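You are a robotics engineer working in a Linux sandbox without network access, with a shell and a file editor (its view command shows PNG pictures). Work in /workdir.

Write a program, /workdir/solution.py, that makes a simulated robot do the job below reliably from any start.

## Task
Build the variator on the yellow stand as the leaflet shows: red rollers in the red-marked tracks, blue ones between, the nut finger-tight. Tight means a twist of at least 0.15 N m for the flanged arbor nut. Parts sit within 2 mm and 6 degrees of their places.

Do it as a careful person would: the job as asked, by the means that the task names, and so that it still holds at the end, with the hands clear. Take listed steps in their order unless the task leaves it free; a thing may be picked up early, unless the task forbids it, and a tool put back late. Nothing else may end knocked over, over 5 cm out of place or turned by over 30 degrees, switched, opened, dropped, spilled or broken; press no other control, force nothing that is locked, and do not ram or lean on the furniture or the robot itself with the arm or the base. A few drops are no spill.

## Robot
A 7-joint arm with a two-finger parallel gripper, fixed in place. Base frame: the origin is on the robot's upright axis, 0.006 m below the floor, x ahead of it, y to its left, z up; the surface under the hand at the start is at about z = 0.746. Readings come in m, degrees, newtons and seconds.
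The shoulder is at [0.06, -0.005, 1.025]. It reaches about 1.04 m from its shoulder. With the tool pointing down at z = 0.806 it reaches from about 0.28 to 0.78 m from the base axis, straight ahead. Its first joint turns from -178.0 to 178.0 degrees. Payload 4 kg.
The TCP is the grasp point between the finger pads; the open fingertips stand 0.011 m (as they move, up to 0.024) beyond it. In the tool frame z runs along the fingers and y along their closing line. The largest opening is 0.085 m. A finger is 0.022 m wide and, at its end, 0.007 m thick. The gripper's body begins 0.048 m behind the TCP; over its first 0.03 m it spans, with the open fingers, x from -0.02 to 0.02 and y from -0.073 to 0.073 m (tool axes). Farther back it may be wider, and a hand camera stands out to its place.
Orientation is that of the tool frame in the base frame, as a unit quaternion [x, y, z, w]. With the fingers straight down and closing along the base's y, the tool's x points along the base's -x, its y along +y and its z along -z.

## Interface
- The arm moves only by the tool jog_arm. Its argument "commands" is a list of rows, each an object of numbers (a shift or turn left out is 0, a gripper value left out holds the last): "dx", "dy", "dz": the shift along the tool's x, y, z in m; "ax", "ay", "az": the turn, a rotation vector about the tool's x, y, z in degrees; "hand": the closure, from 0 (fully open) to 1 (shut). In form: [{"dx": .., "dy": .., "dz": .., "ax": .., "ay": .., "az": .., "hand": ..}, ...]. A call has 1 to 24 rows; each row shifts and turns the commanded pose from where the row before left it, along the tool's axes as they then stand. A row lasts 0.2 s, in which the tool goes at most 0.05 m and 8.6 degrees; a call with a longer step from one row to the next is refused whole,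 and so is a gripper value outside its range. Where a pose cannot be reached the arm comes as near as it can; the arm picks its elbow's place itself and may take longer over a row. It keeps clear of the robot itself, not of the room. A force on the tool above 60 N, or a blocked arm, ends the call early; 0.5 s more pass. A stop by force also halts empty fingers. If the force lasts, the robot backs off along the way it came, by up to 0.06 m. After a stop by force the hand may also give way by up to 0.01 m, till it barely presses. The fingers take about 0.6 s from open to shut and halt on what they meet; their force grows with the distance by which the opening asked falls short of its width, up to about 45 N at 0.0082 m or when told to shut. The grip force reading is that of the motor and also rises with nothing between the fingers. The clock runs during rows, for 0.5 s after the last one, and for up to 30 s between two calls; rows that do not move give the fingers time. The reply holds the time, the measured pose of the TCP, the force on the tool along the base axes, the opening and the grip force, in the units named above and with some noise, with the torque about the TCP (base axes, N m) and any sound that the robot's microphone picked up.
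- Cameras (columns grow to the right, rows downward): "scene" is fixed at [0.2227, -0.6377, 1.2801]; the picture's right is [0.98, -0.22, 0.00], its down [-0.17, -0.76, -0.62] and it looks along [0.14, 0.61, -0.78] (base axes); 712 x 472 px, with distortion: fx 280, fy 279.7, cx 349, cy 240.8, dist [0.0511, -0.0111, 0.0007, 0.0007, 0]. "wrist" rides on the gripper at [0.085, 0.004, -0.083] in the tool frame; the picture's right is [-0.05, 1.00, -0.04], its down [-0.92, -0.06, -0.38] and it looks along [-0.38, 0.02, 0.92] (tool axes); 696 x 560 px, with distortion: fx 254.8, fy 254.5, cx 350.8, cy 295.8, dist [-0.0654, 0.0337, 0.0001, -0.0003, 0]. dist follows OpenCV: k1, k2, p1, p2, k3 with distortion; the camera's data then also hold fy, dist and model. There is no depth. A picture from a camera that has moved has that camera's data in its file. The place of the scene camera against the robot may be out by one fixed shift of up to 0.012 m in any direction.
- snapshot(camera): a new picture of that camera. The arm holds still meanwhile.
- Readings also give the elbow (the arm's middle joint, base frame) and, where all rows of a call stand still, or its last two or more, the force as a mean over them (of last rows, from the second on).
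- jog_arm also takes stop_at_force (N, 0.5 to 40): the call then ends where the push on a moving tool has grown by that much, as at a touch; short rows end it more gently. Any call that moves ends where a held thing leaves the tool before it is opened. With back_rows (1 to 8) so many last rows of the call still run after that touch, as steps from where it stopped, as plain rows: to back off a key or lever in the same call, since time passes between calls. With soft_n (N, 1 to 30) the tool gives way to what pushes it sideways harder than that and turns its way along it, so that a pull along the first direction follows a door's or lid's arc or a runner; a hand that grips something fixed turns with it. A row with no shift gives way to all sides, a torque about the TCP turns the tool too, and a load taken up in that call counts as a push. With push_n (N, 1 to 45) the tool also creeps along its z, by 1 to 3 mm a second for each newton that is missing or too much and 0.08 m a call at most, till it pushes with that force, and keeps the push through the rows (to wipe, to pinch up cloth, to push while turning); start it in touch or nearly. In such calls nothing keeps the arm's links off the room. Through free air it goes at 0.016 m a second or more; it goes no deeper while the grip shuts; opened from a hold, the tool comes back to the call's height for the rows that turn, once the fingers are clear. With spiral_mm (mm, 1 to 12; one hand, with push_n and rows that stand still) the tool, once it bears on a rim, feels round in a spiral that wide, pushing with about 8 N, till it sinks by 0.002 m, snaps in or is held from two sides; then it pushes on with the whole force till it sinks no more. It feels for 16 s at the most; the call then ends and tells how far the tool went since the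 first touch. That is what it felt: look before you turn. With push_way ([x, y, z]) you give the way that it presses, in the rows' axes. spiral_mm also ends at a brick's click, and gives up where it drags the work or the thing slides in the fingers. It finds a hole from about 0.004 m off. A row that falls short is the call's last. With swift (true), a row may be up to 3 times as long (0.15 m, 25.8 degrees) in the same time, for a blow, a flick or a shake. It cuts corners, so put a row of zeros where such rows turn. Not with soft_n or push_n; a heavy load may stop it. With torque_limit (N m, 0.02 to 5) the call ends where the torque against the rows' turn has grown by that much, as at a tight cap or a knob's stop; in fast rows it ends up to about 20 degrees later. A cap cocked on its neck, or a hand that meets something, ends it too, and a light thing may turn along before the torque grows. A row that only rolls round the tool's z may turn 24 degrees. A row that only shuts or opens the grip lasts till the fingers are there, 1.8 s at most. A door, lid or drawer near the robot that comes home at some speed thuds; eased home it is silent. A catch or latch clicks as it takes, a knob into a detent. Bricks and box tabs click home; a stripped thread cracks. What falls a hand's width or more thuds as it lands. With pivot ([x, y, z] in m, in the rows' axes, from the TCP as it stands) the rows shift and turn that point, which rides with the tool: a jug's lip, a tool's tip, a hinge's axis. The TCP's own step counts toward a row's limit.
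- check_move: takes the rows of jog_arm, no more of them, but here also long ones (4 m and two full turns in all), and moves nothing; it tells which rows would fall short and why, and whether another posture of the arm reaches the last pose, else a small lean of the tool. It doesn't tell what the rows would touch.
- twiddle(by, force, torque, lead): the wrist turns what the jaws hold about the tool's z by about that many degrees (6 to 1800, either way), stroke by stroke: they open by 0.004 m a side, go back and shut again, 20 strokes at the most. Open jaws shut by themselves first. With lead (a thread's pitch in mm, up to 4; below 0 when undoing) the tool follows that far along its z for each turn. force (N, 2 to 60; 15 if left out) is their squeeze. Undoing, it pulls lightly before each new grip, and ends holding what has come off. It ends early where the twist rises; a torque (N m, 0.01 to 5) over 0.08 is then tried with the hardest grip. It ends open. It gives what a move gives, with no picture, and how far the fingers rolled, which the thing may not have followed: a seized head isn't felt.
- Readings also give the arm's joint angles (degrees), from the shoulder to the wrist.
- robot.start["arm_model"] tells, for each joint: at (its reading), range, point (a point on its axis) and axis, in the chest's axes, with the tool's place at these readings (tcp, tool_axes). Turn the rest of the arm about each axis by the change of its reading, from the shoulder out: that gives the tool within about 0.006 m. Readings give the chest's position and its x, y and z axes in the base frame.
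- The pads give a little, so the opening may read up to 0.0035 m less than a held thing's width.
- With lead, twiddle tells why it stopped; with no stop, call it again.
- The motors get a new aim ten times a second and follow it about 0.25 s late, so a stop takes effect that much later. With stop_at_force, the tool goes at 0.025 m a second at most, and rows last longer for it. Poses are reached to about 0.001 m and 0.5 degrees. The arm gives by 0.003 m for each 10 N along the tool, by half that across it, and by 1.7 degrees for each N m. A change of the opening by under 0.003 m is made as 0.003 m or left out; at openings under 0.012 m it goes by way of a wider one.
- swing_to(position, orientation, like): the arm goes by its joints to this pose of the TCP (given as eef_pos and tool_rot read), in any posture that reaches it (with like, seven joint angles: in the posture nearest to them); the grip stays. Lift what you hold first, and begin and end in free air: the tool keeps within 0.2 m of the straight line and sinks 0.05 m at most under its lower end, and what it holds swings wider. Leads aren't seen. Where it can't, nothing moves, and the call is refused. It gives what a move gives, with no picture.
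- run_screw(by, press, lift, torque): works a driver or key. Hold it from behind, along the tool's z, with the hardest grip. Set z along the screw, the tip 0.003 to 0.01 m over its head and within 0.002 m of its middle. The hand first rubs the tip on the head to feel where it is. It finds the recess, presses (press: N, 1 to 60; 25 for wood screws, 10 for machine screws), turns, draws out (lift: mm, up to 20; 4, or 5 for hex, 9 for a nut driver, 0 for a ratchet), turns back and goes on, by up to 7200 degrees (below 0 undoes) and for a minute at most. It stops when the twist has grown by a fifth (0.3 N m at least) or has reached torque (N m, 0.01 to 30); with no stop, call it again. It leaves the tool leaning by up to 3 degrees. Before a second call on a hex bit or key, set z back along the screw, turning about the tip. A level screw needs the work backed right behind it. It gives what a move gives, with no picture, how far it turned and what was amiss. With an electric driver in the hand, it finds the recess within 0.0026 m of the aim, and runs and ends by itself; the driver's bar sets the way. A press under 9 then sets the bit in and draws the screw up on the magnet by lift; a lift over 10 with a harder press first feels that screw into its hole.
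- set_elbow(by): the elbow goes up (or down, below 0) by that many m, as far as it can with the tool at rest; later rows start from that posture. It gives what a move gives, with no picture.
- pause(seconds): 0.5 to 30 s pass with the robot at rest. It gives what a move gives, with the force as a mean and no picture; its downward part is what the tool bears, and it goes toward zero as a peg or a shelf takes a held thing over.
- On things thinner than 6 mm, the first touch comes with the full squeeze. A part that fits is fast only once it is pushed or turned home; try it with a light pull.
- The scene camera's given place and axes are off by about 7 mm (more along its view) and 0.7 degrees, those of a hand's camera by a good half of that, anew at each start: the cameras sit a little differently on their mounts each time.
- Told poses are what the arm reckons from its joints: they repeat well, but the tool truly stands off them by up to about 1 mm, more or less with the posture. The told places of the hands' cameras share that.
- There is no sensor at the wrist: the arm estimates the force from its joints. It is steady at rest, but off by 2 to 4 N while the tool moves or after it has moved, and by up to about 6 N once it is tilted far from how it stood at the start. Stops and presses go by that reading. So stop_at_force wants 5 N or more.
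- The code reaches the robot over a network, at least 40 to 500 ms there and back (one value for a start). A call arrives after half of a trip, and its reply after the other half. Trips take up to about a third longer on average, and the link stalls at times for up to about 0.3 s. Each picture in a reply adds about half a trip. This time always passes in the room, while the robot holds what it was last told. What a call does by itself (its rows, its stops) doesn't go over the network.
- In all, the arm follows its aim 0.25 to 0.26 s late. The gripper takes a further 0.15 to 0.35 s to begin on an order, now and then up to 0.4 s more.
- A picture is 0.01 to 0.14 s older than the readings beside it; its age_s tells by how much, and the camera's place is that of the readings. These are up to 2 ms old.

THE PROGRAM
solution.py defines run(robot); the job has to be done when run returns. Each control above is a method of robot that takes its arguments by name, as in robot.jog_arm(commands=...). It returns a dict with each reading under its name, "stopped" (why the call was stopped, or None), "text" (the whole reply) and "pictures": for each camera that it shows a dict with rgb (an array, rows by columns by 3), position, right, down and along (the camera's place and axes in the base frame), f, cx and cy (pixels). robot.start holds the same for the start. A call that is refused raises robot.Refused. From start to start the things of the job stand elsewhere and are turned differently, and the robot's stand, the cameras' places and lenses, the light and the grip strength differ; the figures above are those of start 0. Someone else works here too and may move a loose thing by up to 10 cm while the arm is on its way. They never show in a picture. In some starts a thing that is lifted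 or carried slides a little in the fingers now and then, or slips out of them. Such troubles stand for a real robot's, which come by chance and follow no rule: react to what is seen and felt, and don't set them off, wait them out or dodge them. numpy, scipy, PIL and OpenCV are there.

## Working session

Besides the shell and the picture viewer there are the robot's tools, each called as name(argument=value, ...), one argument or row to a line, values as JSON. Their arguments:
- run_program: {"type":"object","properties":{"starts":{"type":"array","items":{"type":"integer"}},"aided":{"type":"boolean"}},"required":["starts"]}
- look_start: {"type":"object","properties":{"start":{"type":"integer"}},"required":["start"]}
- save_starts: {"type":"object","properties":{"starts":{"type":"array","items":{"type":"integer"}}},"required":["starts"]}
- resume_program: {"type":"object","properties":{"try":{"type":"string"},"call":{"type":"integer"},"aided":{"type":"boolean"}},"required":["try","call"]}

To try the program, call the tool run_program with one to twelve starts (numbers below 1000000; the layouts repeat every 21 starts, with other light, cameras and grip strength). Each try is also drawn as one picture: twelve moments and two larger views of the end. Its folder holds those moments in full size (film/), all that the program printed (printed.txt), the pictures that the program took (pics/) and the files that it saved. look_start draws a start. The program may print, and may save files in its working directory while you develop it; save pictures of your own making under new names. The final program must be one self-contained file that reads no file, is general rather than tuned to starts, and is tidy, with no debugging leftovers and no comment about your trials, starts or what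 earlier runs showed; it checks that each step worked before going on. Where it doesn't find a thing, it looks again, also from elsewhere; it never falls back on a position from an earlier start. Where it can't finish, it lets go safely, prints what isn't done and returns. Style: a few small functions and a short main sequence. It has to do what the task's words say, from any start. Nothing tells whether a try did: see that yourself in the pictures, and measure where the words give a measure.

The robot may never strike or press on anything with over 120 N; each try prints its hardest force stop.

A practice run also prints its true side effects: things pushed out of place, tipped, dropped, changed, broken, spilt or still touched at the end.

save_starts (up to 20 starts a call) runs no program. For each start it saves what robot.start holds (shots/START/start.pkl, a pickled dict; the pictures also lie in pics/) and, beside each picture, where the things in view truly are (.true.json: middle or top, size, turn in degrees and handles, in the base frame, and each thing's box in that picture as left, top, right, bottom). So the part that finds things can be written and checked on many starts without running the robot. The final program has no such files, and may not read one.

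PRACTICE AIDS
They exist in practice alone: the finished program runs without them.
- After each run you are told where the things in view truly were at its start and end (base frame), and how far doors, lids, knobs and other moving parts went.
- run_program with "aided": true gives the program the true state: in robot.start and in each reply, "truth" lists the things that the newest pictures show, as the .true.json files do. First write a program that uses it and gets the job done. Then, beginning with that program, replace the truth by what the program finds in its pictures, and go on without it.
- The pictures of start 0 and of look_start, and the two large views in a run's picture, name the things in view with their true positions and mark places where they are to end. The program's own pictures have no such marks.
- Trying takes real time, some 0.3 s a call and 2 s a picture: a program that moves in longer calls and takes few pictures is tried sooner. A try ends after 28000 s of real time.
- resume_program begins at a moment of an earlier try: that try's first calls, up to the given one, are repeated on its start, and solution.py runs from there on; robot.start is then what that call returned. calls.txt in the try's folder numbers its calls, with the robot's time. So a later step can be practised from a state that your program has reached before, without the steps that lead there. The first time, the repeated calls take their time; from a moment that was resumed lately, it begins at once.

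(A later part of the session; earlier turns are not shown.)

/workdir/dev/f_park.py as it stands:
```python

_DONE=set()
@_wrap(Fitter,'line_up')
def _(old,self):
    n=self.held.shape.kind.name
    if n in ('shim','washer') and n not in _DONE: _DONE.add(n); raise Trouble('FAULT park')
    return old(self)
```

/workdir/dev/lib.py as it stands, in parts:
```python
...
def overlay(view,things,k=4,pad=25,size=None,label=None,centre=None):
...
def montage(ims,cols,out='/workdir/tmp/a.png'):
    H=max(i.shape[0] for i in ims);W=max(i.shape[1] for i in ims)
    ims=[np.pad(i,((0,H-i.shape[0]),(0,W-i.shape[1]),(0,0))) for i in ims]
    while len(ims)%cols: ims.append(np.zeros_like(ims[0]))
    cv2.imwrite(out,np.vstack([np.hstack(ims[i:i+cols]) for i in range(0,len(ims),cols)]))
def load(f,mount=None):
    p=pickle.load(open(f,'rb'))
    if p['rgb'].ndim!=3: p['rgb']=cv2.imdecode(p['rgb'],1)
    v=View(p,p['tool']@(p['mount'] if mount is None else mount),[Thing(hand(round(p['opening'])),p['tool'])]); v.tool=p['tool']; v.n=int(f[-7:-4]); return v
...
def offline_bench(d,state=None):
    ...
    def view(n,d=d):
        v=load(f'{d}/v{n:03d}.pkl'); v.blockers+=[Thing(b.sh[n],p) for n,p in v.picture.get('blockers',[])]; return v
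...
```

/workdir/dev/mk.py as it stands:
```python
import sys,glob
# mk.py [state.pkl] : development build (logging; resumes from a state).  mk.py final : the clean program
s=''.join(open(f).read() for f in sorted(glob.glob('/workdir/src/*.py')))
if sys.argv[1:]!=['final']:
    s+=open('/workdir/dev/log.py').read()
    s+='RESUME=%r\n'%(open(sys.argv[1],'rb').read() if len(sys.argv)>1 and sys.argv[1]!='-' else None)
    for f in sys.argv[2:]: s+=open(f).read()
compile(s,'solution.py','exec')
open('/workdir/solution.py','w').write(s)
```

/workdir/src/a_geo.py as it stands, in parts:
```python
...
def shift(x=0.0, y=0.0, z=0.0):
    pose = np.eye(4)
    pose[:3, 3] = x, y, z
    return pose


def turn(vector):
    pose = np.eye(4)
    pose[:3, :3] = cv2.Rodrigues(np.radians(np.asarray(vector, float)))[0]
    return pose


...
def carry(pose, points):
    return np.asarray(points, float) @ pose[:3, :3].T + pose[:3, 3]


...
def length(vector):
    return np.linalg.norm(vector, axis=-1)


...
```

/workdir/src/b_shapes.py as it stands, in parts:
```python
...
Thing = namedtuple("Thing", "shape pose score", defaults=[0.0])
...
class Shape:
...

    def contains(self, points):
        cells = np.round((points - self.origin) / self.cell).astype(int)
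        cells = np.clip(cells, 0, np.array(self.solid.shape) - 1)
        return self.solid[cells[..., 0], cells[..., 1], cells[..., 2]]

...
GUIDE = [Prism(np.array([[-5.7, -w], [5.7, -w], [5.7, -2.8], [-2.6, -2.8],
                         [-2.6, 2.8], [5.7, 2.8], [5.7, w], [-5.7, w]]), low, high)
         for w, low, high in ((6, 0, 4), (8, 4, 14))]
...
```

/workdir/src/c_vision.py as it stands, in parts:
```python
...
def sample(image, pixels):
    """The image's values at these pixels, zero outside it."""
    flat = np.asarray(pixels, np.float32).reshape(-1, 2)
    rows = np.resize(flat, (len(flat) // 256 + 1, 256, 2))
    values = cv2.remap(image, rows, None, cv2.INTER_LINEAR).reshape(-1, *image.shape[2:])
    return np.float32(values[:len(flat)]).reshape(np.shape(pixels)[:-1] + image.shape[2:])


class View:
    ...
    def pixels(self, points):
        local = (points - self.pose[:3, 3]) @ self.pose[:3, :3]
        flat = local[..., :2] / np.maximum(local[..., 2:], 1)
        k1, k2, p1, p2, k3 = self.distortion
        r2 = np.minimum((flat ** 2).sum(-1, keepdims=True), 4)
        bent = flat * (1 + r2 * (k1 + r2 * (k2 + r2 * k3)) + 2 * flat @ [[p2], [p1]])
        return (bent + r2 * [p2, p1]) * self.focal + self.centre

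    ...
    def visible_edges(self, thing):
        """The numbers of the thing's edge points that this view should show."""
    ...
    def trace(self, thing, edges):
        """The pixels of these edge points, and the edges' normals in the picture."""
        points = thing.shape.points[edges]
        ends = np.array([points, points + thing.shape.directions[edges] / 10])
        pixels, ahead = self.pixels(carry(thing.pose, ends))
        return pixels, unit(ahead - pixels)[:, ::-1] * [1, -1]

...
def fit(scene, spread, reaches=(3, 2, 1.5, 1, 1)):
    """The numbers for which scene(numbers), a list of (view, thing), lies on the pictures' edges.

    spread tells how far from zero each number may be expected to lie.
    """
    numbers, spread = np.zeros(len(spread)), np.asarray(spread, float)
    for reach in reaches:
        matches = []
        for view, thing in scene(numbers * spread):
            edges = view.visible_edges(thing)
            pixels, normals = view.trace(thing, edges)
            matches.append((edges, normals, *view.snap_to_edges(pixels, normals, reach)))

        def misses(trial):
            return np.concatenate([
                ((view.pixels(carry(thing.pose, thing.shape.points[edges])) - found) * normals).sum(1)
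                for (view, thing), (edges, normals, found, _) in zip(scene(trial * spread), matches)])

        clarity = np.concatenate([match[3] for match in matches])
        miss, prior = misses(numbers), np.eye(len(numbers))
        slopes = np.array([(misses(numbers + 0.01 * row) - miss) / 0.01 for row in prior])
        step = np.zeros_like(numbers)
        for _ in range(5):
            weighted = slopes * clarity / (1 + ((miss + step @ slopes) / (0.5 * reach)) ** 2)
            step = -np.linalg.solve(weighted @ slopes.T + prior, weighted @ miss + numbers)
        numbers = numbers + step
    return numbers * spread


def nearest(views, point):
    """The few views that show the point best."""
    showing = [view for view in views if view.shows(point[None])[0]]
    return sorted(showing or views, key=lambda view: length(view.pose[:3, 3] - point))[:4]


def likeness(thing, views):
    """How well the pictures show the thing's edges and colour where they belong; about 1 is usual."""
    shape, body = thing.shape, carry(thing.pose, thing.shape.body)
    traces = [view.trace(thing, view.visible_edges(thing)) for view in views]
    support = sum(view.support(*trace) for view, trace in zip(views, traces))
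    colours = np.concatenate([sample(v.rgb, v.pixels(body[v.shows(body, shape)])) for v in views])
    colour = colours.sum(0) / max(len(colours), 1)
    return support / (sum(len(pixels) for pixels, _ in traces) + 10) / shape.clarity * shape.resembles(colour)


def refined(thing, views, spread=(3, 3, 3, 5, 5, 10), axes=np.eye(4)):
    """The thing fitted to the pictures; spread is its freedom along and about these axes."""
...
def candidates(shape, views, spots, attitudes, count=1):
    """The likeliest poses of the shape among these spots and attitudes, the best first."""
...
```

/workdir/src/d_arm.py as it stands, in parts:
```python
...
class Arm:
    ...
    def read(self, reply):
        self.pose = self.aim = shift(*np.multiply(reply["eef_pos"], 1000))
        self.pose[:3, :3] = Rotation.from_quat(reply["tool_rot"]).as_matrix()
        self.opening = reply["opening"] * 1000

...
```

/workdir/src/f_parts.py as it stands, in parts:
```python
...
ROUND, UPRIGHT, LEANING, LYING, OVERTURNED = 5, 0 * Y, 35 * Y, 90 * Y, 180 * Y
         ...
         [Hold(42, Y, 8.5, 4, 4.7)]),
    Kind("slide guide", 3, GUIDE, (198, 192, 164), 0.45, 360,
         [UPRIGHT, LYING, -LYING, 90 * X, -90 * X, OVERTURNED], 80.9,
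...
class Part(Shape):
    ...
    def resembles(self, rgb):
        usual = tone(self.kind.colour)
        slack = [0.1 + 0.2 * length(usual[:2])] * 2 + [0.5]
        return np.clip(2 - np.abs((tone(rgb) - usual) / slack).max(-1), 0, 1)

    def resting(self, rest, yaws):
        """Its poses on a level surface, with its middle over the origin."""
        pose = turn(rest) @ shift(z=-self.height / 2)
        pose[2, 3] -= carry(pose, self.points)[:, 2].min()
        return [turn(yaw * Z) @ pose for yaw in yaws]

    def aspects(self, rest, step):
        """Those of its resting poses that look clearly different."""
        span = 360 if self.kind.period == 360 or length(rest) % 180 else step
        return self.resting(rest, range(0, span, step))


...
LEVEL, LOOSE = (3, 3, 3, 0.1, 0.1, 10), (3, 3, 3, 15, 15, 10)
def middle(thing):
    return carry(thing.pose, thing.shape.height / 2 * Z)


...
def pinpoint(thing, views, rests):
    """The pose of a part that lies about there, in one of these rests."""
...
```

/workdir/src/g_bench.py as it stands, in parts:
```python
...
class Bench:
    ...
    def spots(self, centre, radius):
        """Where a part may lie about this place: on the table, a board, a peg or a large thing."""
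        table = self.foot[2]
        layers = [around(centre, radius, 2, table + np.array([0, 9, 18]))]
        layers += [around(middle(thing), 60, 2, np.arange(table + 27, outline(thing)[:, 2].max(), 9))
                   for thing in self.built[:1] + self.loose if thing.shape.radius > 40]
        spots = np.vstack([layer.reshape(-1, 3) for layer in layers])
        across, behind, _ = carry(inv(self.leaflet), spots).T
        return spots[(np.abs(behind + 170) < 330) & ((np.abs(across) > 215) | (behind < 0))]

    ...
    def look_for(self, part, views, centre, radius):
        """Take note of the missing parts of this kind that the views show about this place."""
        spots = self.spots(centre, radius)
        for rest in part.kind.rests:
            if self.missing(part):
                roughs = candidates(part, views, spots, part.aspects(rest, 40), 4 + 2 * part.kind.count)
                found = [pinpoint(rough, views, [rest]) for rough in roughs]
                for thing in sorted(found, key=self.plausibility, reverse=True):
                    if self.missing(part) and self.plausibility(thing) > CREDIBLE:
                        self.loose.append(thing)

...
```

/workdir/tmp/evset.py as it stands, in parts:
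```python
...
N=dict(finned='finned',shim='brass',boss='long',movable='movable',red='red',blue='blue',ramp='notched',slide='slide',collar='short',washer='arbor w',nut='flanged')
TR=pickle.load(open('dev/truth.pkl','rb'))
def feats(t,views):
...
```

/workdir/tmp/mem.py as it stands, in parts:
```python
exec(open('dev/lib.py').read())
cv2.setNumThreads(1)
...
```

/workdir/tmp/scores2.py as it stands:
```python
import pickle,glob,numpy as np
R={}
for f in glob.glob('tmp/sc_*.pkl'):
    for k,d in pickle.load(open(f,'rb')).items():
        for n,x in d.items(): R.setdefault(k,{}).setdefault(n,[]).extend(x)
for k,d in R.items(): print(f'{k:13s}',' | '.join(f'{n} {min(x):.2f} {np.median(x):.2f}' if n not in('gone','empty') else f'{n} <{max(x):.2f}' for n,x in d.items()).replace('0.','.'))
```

```bash
cd /workdir && cat > tmp/g.py <<'E'
exec(open('dev/lib.py').read())
cv2.setNumThreads(1)
for d in sys.argv[1:]:
    b=offline_bench(d); part=b.sh['slide guide']; TR=pickle.load(open('dev/truth.pkl','rb'))[int(d.split('start')[1])%21]
    T=[np.array(t['centre'])*1000 for t in TR if t['name'].startswith('slide')]
    o=[]
    for step in (40,24):
        t0=time.process_time(); R=list(candidates(part,b.views,b.spots(b.foot,560),part.aspects(UPRIGHT,step),25)); 
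        o.append(f'{time.process_time()-t0:.0f}s '+' '.join(f'#{i}:{r.score:.2f}>{pinpoint(r,b.views,[UPRIGHT]).score:.2f}' for i,r in enumerate(R) if min(length((middle(r)-t)[:2]) for t in T)<8))
    print(d[-7:],' | '.join(o).replace('0.','.'),flush=True)
E
(timeout 550 python3 tmp/g.py runs/023_start{4,6} runs/022_start{2,9,10} & timeout 550 python3 tmp/g.py runs/023_start{7,3} runs/022_start{5,11} ; wait)
```

```text
_start7 27s #0:.41>1.00 #3:.19>.58 #5:.18>.97 | 41s #0:.31>1.00 #1:.28>.97 #6:.16>.58
_start4 28s #0:.24>1.05 #1:.19>.66 #3:.16>.62 | 43s #0:.37>1.05 #1:.23>.66 #2:.21>.62
_start3 25s #0:.29>1.12 #1:.26>.80 #7:.18>.26 | 42s #0:.29>1.12 #1:.29>.80 #13:.13>.46
_start6 31s #0:.36>.60 #1:.20>.75 #5:.13>.90 | 50s #0:.29>.61 #1:.20>.75 #2:.16>.90
_start5 25s #0:.30>.83 #1:.27>.80 #2:.17>.69 | 44s #0:.25>.83 #1:.20>.80 #2:.18>.69
_start2 32s #0:.20>.55 #4:.15>.83 #8:.13>.70 | 53s #0:.26>.83 #2:.20>.55 #6:.15>.70
start11 29s #0:.20>.54 #5:.14>.84 #20:.10>.39 | 45s #0:.26>.84 #1:.20>.54 #9:.13>.61
_start9 27s #0:.39>.88 #1:.27>.78 #2:.25>.74 | 41s #0:.39>.88 #1:.26>.74 #2:.19>.78
start10 31s #0:.38>.98 #1:.31>1.18 #2:.29>.81 | 55s #0:.43>.94 #1:.37>.98 #2:.34>1.18
```

```bash
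cd /workdir && cat > tmp/g2.py <<'E'
exec(open('dev/lib.py').read())
ims=[]
for d,i in (('runs/023_start3',2),('runs/022_start11',0),('runs/022_start11',1),('runs/022_start11',2),('runs/022_start2',0),('runs/022_start2',1)):
    b=offline_bench(d); part=b.sh['slide guide']; TR=pickle.load(open('dev/truth.pkl','rb'))[int(d.split('start')[1])%21]
    t=[t for t in TR if t['name'].startswith('slide')][i]
    th=Thing(part,shift(*np.array(t['centre'])*1000)@turn(t['yaw']*Z)@shift(z=-part.height/2)); V=nearest(b.views,middle(th)); r=refined(th,V,LEVEL)
    for v in V:
        c=sample(v.rgb,v.pixels(carry(r.pose,part.body))).mean(0)
        ims.append(overlay(v,r,size=190,pad=8,label=f'{likeness(r,[v]):.2f} c{part.resembles(c):.1f}'))
montage(ims,8)
E
python3 tmp/g2.py
```

```text
(no output)
```

View /workdir/tmp/a.png

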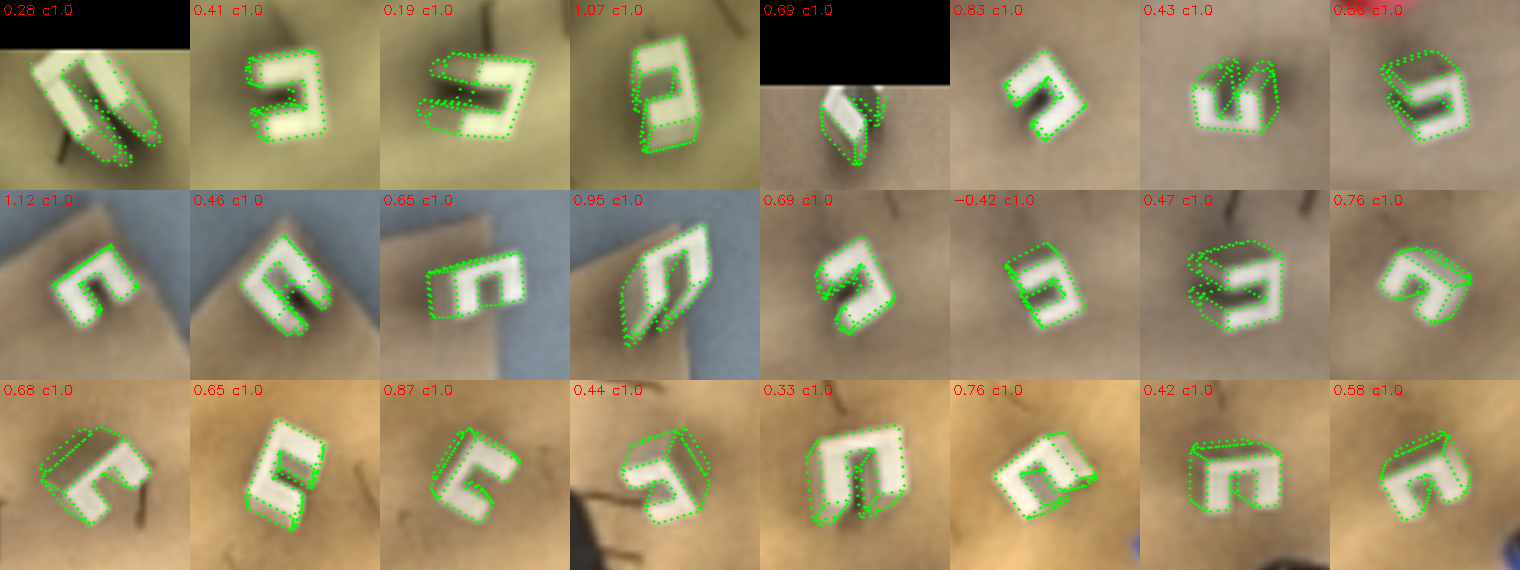

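```bash
cd /workdir && python3 - <<'E'
p='src/b_shapes.py'; s=open(p).read()
s=s.replace('''    def contains(self, points):''','''    def telling(self, pose, edges):
        """Those of the edges by which the shape is recognised in this pose."""
        return edges

    def contains(self, points):''')
open(p,'w').write(s)
p='src/f_parts.py'; s=open(p).read()
s=s.replace('''    def resting(self''','''    def telling(self, pose, edges):
        """Of a guide, only the lit upper face stands out from wood."""
        if self.kind.prisms is not GUIDE:
            return edges
        up = pose[2, :3]
        lit = (np.maximum(self.left @ up, self.right @ up) > 0.6) & ((self.points - self.height / 2 * Z) @ up > 0)
        return edges[lit[edges]]

    def resting(self''')
s=s.replace("(198, 192, 164), 0.45","(198, 192, 164), 0.7")
open(p,'w').write(s)
p='src/c_vision.py'; s=open(p).read()
s=s.replace("[view.trace(thing, view.visible_edges(thing)) for view in views]","[view.trace(thing, shape.telling(thing.pose, view.visible_edges(thing))) for view in views]")
s=s.replace('''            edges = view.visible_edges(thing)
            pixels, normals = view.trace(thing, edges[::''','''            edges = shape.telling(thing.pose, view.visible_edges(thing))
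            pixels, normals = view.trace(thing, edges[::''')
open(p,'w').write(s)
p='tmp/g.py'; s=open(p).read()
s=s.replace("<8))","<8)+' false %.2f'%max(pinpoint(r,b.views,[UPRIGHT]).score for r in R[:12] if min(length((middle(r)-t)[:2]) for t in T)>16))")
open(p,'w').write(s)
E
(timeout 570 python3 tmp/g.py runs/023_start{4,6} runs/022_start{2,9} & timeout 570 python3 tmp/g.py runs/023_start{7,3} runs/022_start{5,11} ; wait)
```

```text
_start7 26s #0:.39>.84 #1:.38>.64 #2:.33>.85 false .26 | 40s #0:.46>.85 #1:.46>.84 #2:.37>.64 false .25
_start4 27s #0:.30>.71 #1:.29>.73 #2:.27>.67 false .28 | 42s #0:.42>.71 #1:.41>.73 #2:.35>.67 false .24
_start3 22s #0:.38>.80 #1:.29>.99 #2:.25>.85 false .31 | 31s #0:.44>.80 #1:.42>.99 #2:.23>.85 false .25
_start6 25s #0:.48>.82 #1:.28>.80 #2:.25>.88 false .31 | 37s #0:.43>.82 #1:.42>.88 #2:.28>.80 false .30
_start5 20s #0:.50>.93 #1:.45>.87 #3:.21>.85 false .31 | 33s #0:.37>.93 #1:.36>.87 #2:.32>.85 false .31
_start2 24s #0:.45>.82 #1:.33>.93 #5:.21>.91 false .32 | 38s #0:.45>.82 #1:.42>.93 #4:.21>.91 #9:.16>.91 false .40
start11 19s #0:.28>.76 #1:.26>.65 #2:.22>.69 false .46 | 36s #0:.42>.76 #1:.32>.65 #2:.29>.69 false .39
_start9 22s #0:.54>.94 #1:.51>1.02 #2:.39>.79 false .39 | 33s #0:.57>.94 #1:.51>1.02 #2:.35>.79 false .39
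```

```bash
cd /workdir && sed -i 's/(198, 192, 164), 0.7/(198, 192, 164), 0.68/' src/f_parts.py && sed -i 's/part.aspects(rest, 40)/part.aspects(rest, 30)/' src/g_bench.py && python3 - <<'E'
p='/workdir/src/g_bench.py'; s=open(p).read()
s=s.replace("spots = np.vstack([layer.reshape(-1, 3) for layer in layers])\n        across, behind, _ = carry(inv(self.leaflet), spots).T",
"spots = np.vstack([layer.reshape(-1, 3) for layer in layers])\n        across, behind = (spots @ axis[:3] + axis[3] for axis in inv(self.leaflet)[:2])")
open(p,'w').write(s)
E
(timeout 550 python3 tmp/scores.py runs/023_start{1,4} & timeout 550 python3 tmp/scores.py runs/023_start{3,7} runs/019_start0; wait); python3 tmp/scores2.py | grep guide; python3 dev/mk.py - dev/f_park.py
```

```text
slide guide   far -.51 .83 | near .64 1.08 | empty <.12 | seated .88 .99 | gone <.89
```

run_program(
  starts=[4,6,7,9,10],
  aided=true,
)

```text
start 4: the program ran to its end; ended at 1202 s after 622 calls; force stops 0; side effects: none; picture: runs/024_start4/film.png
truly, at the start (base frame, m): finned drive face middle [0.733, -0.237, 0.757], turned 67.0 degrees; brass shim middle [0.196, -0.505, 0.752], turned -135.0 degrees; long sliding boss middle [0.498, -0.245, 0.762], turned 149.0 degrees; movable drive face middle [0.55, -0.362, 0.762], turned 151.0 degrees; red weight roller middle [0.19, -0.652, 0.751], turned 144.0 degrees; blue weight roller middle [0.261, -0.602, 0.751], turned 161.0 degrees; red weight roller middle [0.211, -0.612, 0.751], turned -114.0 degrees; blue weight roller middle [0.279, -0.666, 0.751], turned 133.0 degrees; red weight roller middle [0.232, -0.681, 0.751], turned 52.0 degrees; blue weight roller middle [0.291, -0.623, 0.751], turned -68.0 degrees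; notched ramp plate middle [0.579, -0.108, 0.758], turned -129.0 degrees; slide guide middle [0.251, -0.76, 0.74], turned 173.0 degrees; slide guide middle [0.111, -0.554, 0.749], turned -23.0 degrees; slide guide middle [0.124, -0.567, 0.749], turned -143.0 degrees; short spacer collar middle [0.361, -0.586, 0.739], turned -34.0 degrees; arbor washer middle [0.096, -0.597, 0.752], turned 51.0 degrees
truly, at the end (base frame, m): finned drive face middle [0.361, -0.452, 0.77], turned 29.0 degrees; brass shim middle [0.46, -0.548, 0.734], turned -163.0 degrees; movable drive face middle [0.361, -0.452, 0.804], turned 108.0 degrees; notched ramp plate middle [0.361, -0.452, 0.819], turned -132.0 degrees; slide guide middle [0.124, -0.566, 0.749], turned -143.0 degrees; short spacer collar middle [0.361, -0.452, 0.832], turned -26.0 degrees; arbor washer middle [0.457, -0.544, 0.736], turned 43.0 degrees; flanged arbor nut middle [0.361, -0.452, 0.847], turned -59.0 degrees; variator arbor middle [0.361, -0.452, 0.793], turned -131.0 degrees; pulley board middle [0.576, -0.199, 0.748], turned -139.0 degrees; variator leaflet middle [0.544, -0.664, 0.866], turned -137.0 degrees; roller board middle [0.2, -0.619, 0.744], turned -137.0 degrees
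SKIPPED shim
SKIPPED slide guide
SKIPPED washer
The variator is built and its nut is tight.

start 6: the program ran to its end; ended at 647 s after 387 calls; force stops 0; side effects: va roller5 is still touched; picture: runs/024_start6/film.png
truly, at the start (base frame, m): finned drive face middle [0.695, -0.235, 0.766], turned 87.0 degrees; brass shim middle [0.202, -0.533, 0.761], turned -129.0 degrees; long sliding boss middle [0.427, -0.203, 0.771], turned -169.0 degrees; movable drive face middle [0.456, -0.316, 0.771], turned -4.0 degrees; red weight roller middle [0.352, -0.647, 0.76], turned -105.0 degrees; blue weight roller middle [0.28, -0.597, 0.76], turned 51.0 degrees; red weight roller middle [0.132, -0.579, 0.76], turned -108.0 degrees; blue weight roller middle [0.294, -0.668, 0.76], turned -133.0 degrees; red weight roller middle [0.311, -0.763, 0.749], turned 140.0 degrees; blue weight roller middle [0.235, -0.684, 0.76], turned -128.0 degrees; notched ramp plate middle [0.539, -0.145, 0.768], turned -9.0 degrees; slide guide middle [0.254, -0.662, 0.758], turned 33.0 degrees; slide guide middle [0.175, -0.578, 0.758], turned 55.0 degrees; slide guide middle [0.189, -0.503, 0.758], turned 13.0 degrees; short spacer collar middle [0.243, -0.735, 0.757], turned -101.0 degrees; flanged arbor nut middle [0.172, -0.621, 0.758], turned -108.0 degrees
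truly, at the end (base frame, m): finned drive face middle [0.404, -0.488, 0.78], turned 53.0 degrees; brass shim middle [0.316, -0.399, 0.743], turned -108.0 degrees; movable drive face middle [0.405, -0.488, 0.813], turned -21.0 degrees; blue weight roller middle [0.28, -0.597, 0.76], turned 51.0 degrees; blue weight roller middle [0.294, -0.668, 0.76], turned -133.0 degrees; red weight roller middle [0.312, -0.762, 0.921], turned 140.0 degrees; blue weight roller middle [0.235, -0.684, 0.76], turned -128.0 degrees; notched ramp plate middle [0.539, -0.145, 0.768], turned -9.0 degrees; slide guide middle [0.189, -0.503, 0.758], turned 13.0 degrees; short spacer collar middle [0.243, -0.735, 0.757], turned -101.0 degrees; flanged arbor nut middle [0.172, -0.621, 0.758], turned -108.0 degrees; roller board middle [0.225, -0.646, 0.753], turned -128.0 degrees; variator leaflet middle [0.607, -0.659, 0.875], turned -143.0 degrees; variator arbor middle [0.404, -0.488, 0.802], turned -139.0 degrees
SKIPPED shim
SKIPPED red roller
SKIPPED blue roller
SKIPPED ramp plate

start 7: the program ran to its end; ended at 1609 s after 901 calls; force stops 0; side effects: none; picture: runs/024_start7/film.png
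truly, at the start (base frame, m): finned drive face middle [0.677, -0.282, 0.769], turned -111.0 degrees; brass shim middle [0.166, -0.579, 0.766], turned -125.0 degrees; long sliding boss middle [0.417, -0.362, 0.775], turned -44.0 degrees; movable drive face middle [0.532, -0.399, 0.775], turned 133.0 degrees; red weight roller middle [0.192, -0.757, 0.765], turned 75.0 degrees; blue weight roller middle [0.233, -0.662, 0.765], turned 46.0 degrees; red weight roller middle [0.17, -0.699, 0.765], turned -88.0 degrees; blue weight roller middle [0.285, -0.692, 0.765], turned -123.0 degrees; red weight roller middle [0.191, -0.672, 0.765], turned -27.0 degrees; blue weight roller middle [0.25, -0.706, 0.765], turned -31.0 degrees; notched ramp plate middle [0.5, -0.226, 0.772], turned -164.0 degrees; slide guide middle [0.149, -0.65, 0.764], turned -29.0 degrees; slide guide middle [0.221, -0.567, 0.755], turned 137.0 degrees; slide guide middle [0.192, -0.859, 0.755], turned 152.0 degrees; short spacer collar middle [0.245, -0.615, 0.763], turned 92.0 degrees; arbor washer middle [0.076, -0.671, 0.766], turned -122.0 degrees
truly, at the end (base frame, m): finned drive face middle [0.346, -0.545, 0.784], turned 171.0 degrees; brass shim middle [0.203, -0.442, 0.749], turned -109.0 degrees; movable drive face middle [0.346, -0.545, 0.815], turned 87.0 degrees; red weight roller middle [0.192, -0.757, 0.766], turned 75.0 degrees; red weight roller middle [0.171, -0.699, 0.766], turned -88.0 degrees; notched ramp plate middle [0.346, -0.545, 0.83], turned -154.0 degrees; slide guide middle [0.381, -0.568, 0.829], turned -33.0 degrees; slide guide middle [0.349, -0.503, 0.829], turned 86.0 degrees; slide guide middle [0.31, -0.563, 0.831], turned -153.0 degrees; arbor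 washer middle [0.346, -0.545, 0.848], turned -111.0 degrees; flanged arbor nut middle [0.346, -0.545, 0.855], turned 4.0 degrees; variator arbor middle [0.346, -0.545, 0.805], turned -154.0 degrees; roller board middle [0.175, -0.687, 0.759], turned -135.0 degrees; variator leaflet middle [0.515, -0.805, 0.881], turned -127.0 degrees; pulley board middle [0.519, -0.311, 0.762], turned -126.0 degrees
SKIPPED shim
SKIPPED red roller
The variator is built and its nut is tight.

start 9: the program did not end by itself; ended at 2054 s after 756 calls; force stops 0; side effects: va collar is still touched; picture: runs/024_start9/film.png
truly, at the start (base frame, m): finned drive face middle [0.755, -0.1, 0.763], turned -64.0 degrees; brass shim middle [0.359, -0.41, 0.758], turned -138.0 degrees; long sliding boss middle [0.574, -0.131, 0.768], turned -4.0 degrees; movable drive face middle [0.664, -0.198, 0.768], turned 62.0 degrees; red weight roller middle [0.303, -0.439, 0.757], turned 95.0 degrees; blue weight roller middle [0.428, -0.575, 0.757], turned -115.0 degrees; red weight roller middle [0.454, -0.546, 0.757], turned 88.0 degrees; blue weight roller middle [0.457, -0.476, 0.757], turned -124.0 degrees; red weight roller middle [0.453, -0.618, 0.757], turned 76.0 degrees; blue weight roller middle [0.377, -0.531, 0.757], turned -114.0 degrees; notched ramp plate middle [0.652, -0.012, 0.765], turned -129.0 degrees; slide guide middle [0.467, -0.513, 0.755], turned -123.0 degrees; slide guide middle [0.406, -0.513, 0.755], turned -80.0 degrees; slide guide middle [0.344, -0.381, 0.755], turned 47.0 degrees; short spacer collar middle [0.336, -0.577, 0.754], turned 51.0 degrees; arbor washer middle [0.279, -0.52, 0.758], turned -127.0 degrees
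truly, at the end (base frame, m): finned drive face middle [0.566, -0.385, 0.777], turned -96.0 degrees; brass shim middle [0.359, -0.41, 0.758], turned -138.0 degrees; movable drive face middle [0.566, -0.386, 0.81], turned -3.0 degrees; notched ramp plate middle [0.566, -0.385, 0.825], turned -123.0 degrees; slide guide middle [0.467, -0.513, 0.755], turned -123.0 degrees; slide guide middle [0.61, -0.388, 0.824], turned -3.0 degrees; slide guide middle [0.344, -0.381, 0.755], turned 47.0 degrees; short spacer collar middle [0.566, -0.386, 0.84], turned 79.0 degrees; arbor washer middle [0.279, -0.52, 0.758], turned -127.0 degrees; flanged arbor nut middle [0.352, -0.479, 0.755], turned -51.0 degrees; variator arbor middle [0.566, -0.385, 0.799], turned -118.0 degrees; variator leaflet middle [0.742, -0.513, 0.872], turned -127.0 degrees; roller board middle [0.385, -0.521, 0.75], turned -126.0 degrees; pulley board middle [0.661, -0.104, 0.754], turned -133.0 degrees
SKIPPED shim
SKIPPED slide guide

start 10: the program ran to its end; ended at 375 s after 112 calls; force stops 0; side effects: none; picture: runs/024_start10/film.png
truly, at the start (base frame, m): finned drive face middle [0.709, -0.23, 0.758], turned -68.0 degrees; brass shim middle [0.232, -0.565, 0.753], turned -111.0 degrees; long sliding boss middle [0.542, -0.24, 0.763], turned 136.0 degrees; movable drive face middle [0.621, -0.331, 0.763], turned -79.0 degrees; red weight roller middle [0.397, -0.619, 0.752], turned -18.0 degrees; blue weight roller middle [0.354, -0.681, 0.753], turned -9.0 degrees; red weight roller middle [0.296, -0.587, 0.753], turned 162.0 degrees; blue weight roller middle [0.329, -0.565, 0.753], turned 42.0 degrees; red weight roller middle [0.316, -0.612, 0.753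], turned -154.0 degrees; blue weight roller middle [0.311, -0.697, 0.753], turned -18.0 degrees; notched ramp plate middle [0.603, -0.146, 0.76], turned 100.0 degrees; slide guide middle [0.354, -0.644, 0.751], turned -23.0 degrees; slide guide middle [0.378, -0.592, 0.751], turned -73.0 degrees; slide guide middle [0.351, -0.711, 0.751], turned 174.0 degrees; short spacer collar middle [0.272, -0.614, 0.75], turned 148.0 degrees; arbor washer middle [0.188, -0.693, 0.754], turned -85.0 degrees
truly, at the end (base frame, m): finned drive face middle [0.428, -0.452, 0.772], turned -104.0 degrees; brass shim middle [0.232, -0.565, 0.753], turned -111.0 degrees; long sliding boss middle [0.542, -0.24, 0.763], turned 136.0 degrees; movable drive face middle [0.621, -0.331, 0.763], turned -79.0 degrees; red weight roller middle [0.397, -0.619, 0.752], turned -18.0 degrees; blue weight roller middle [0.354, -0.681, 0.753], turned -9.0 degrees; red weight roller middle [0.296, -0.587, 0.753], turned 162.0 degrees; blue weight roller middle [0.329, -0.565, 0.753], turned 42.0 degrees; red weight roller middle [0.316, -0.612, 0.753], turned -154.0 degrees; blue weight roller middle [0.311, -0.697, 0.753], turned -18.0 degrees; notched ramp plate middle [0.603, -0.146, 0.76], turned 100.0 degrees; slide guide middle [0.354, -0.644, 0.751], turned -23.0 degrees; slide guide middle [0.378, -0.592, 0.751], turned -73.0 degrees; slide guide middle [0.351, -0.711, 0.751], turned 174.0 degrees; short spacer collar middle [0.272, -0.614, 0.75], turned 148.0 degrees; arbor washer middle [0.188, -0.693, 0.754], turned -85.0 degrees
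SKIPPED shim
SKIPPED boss
```

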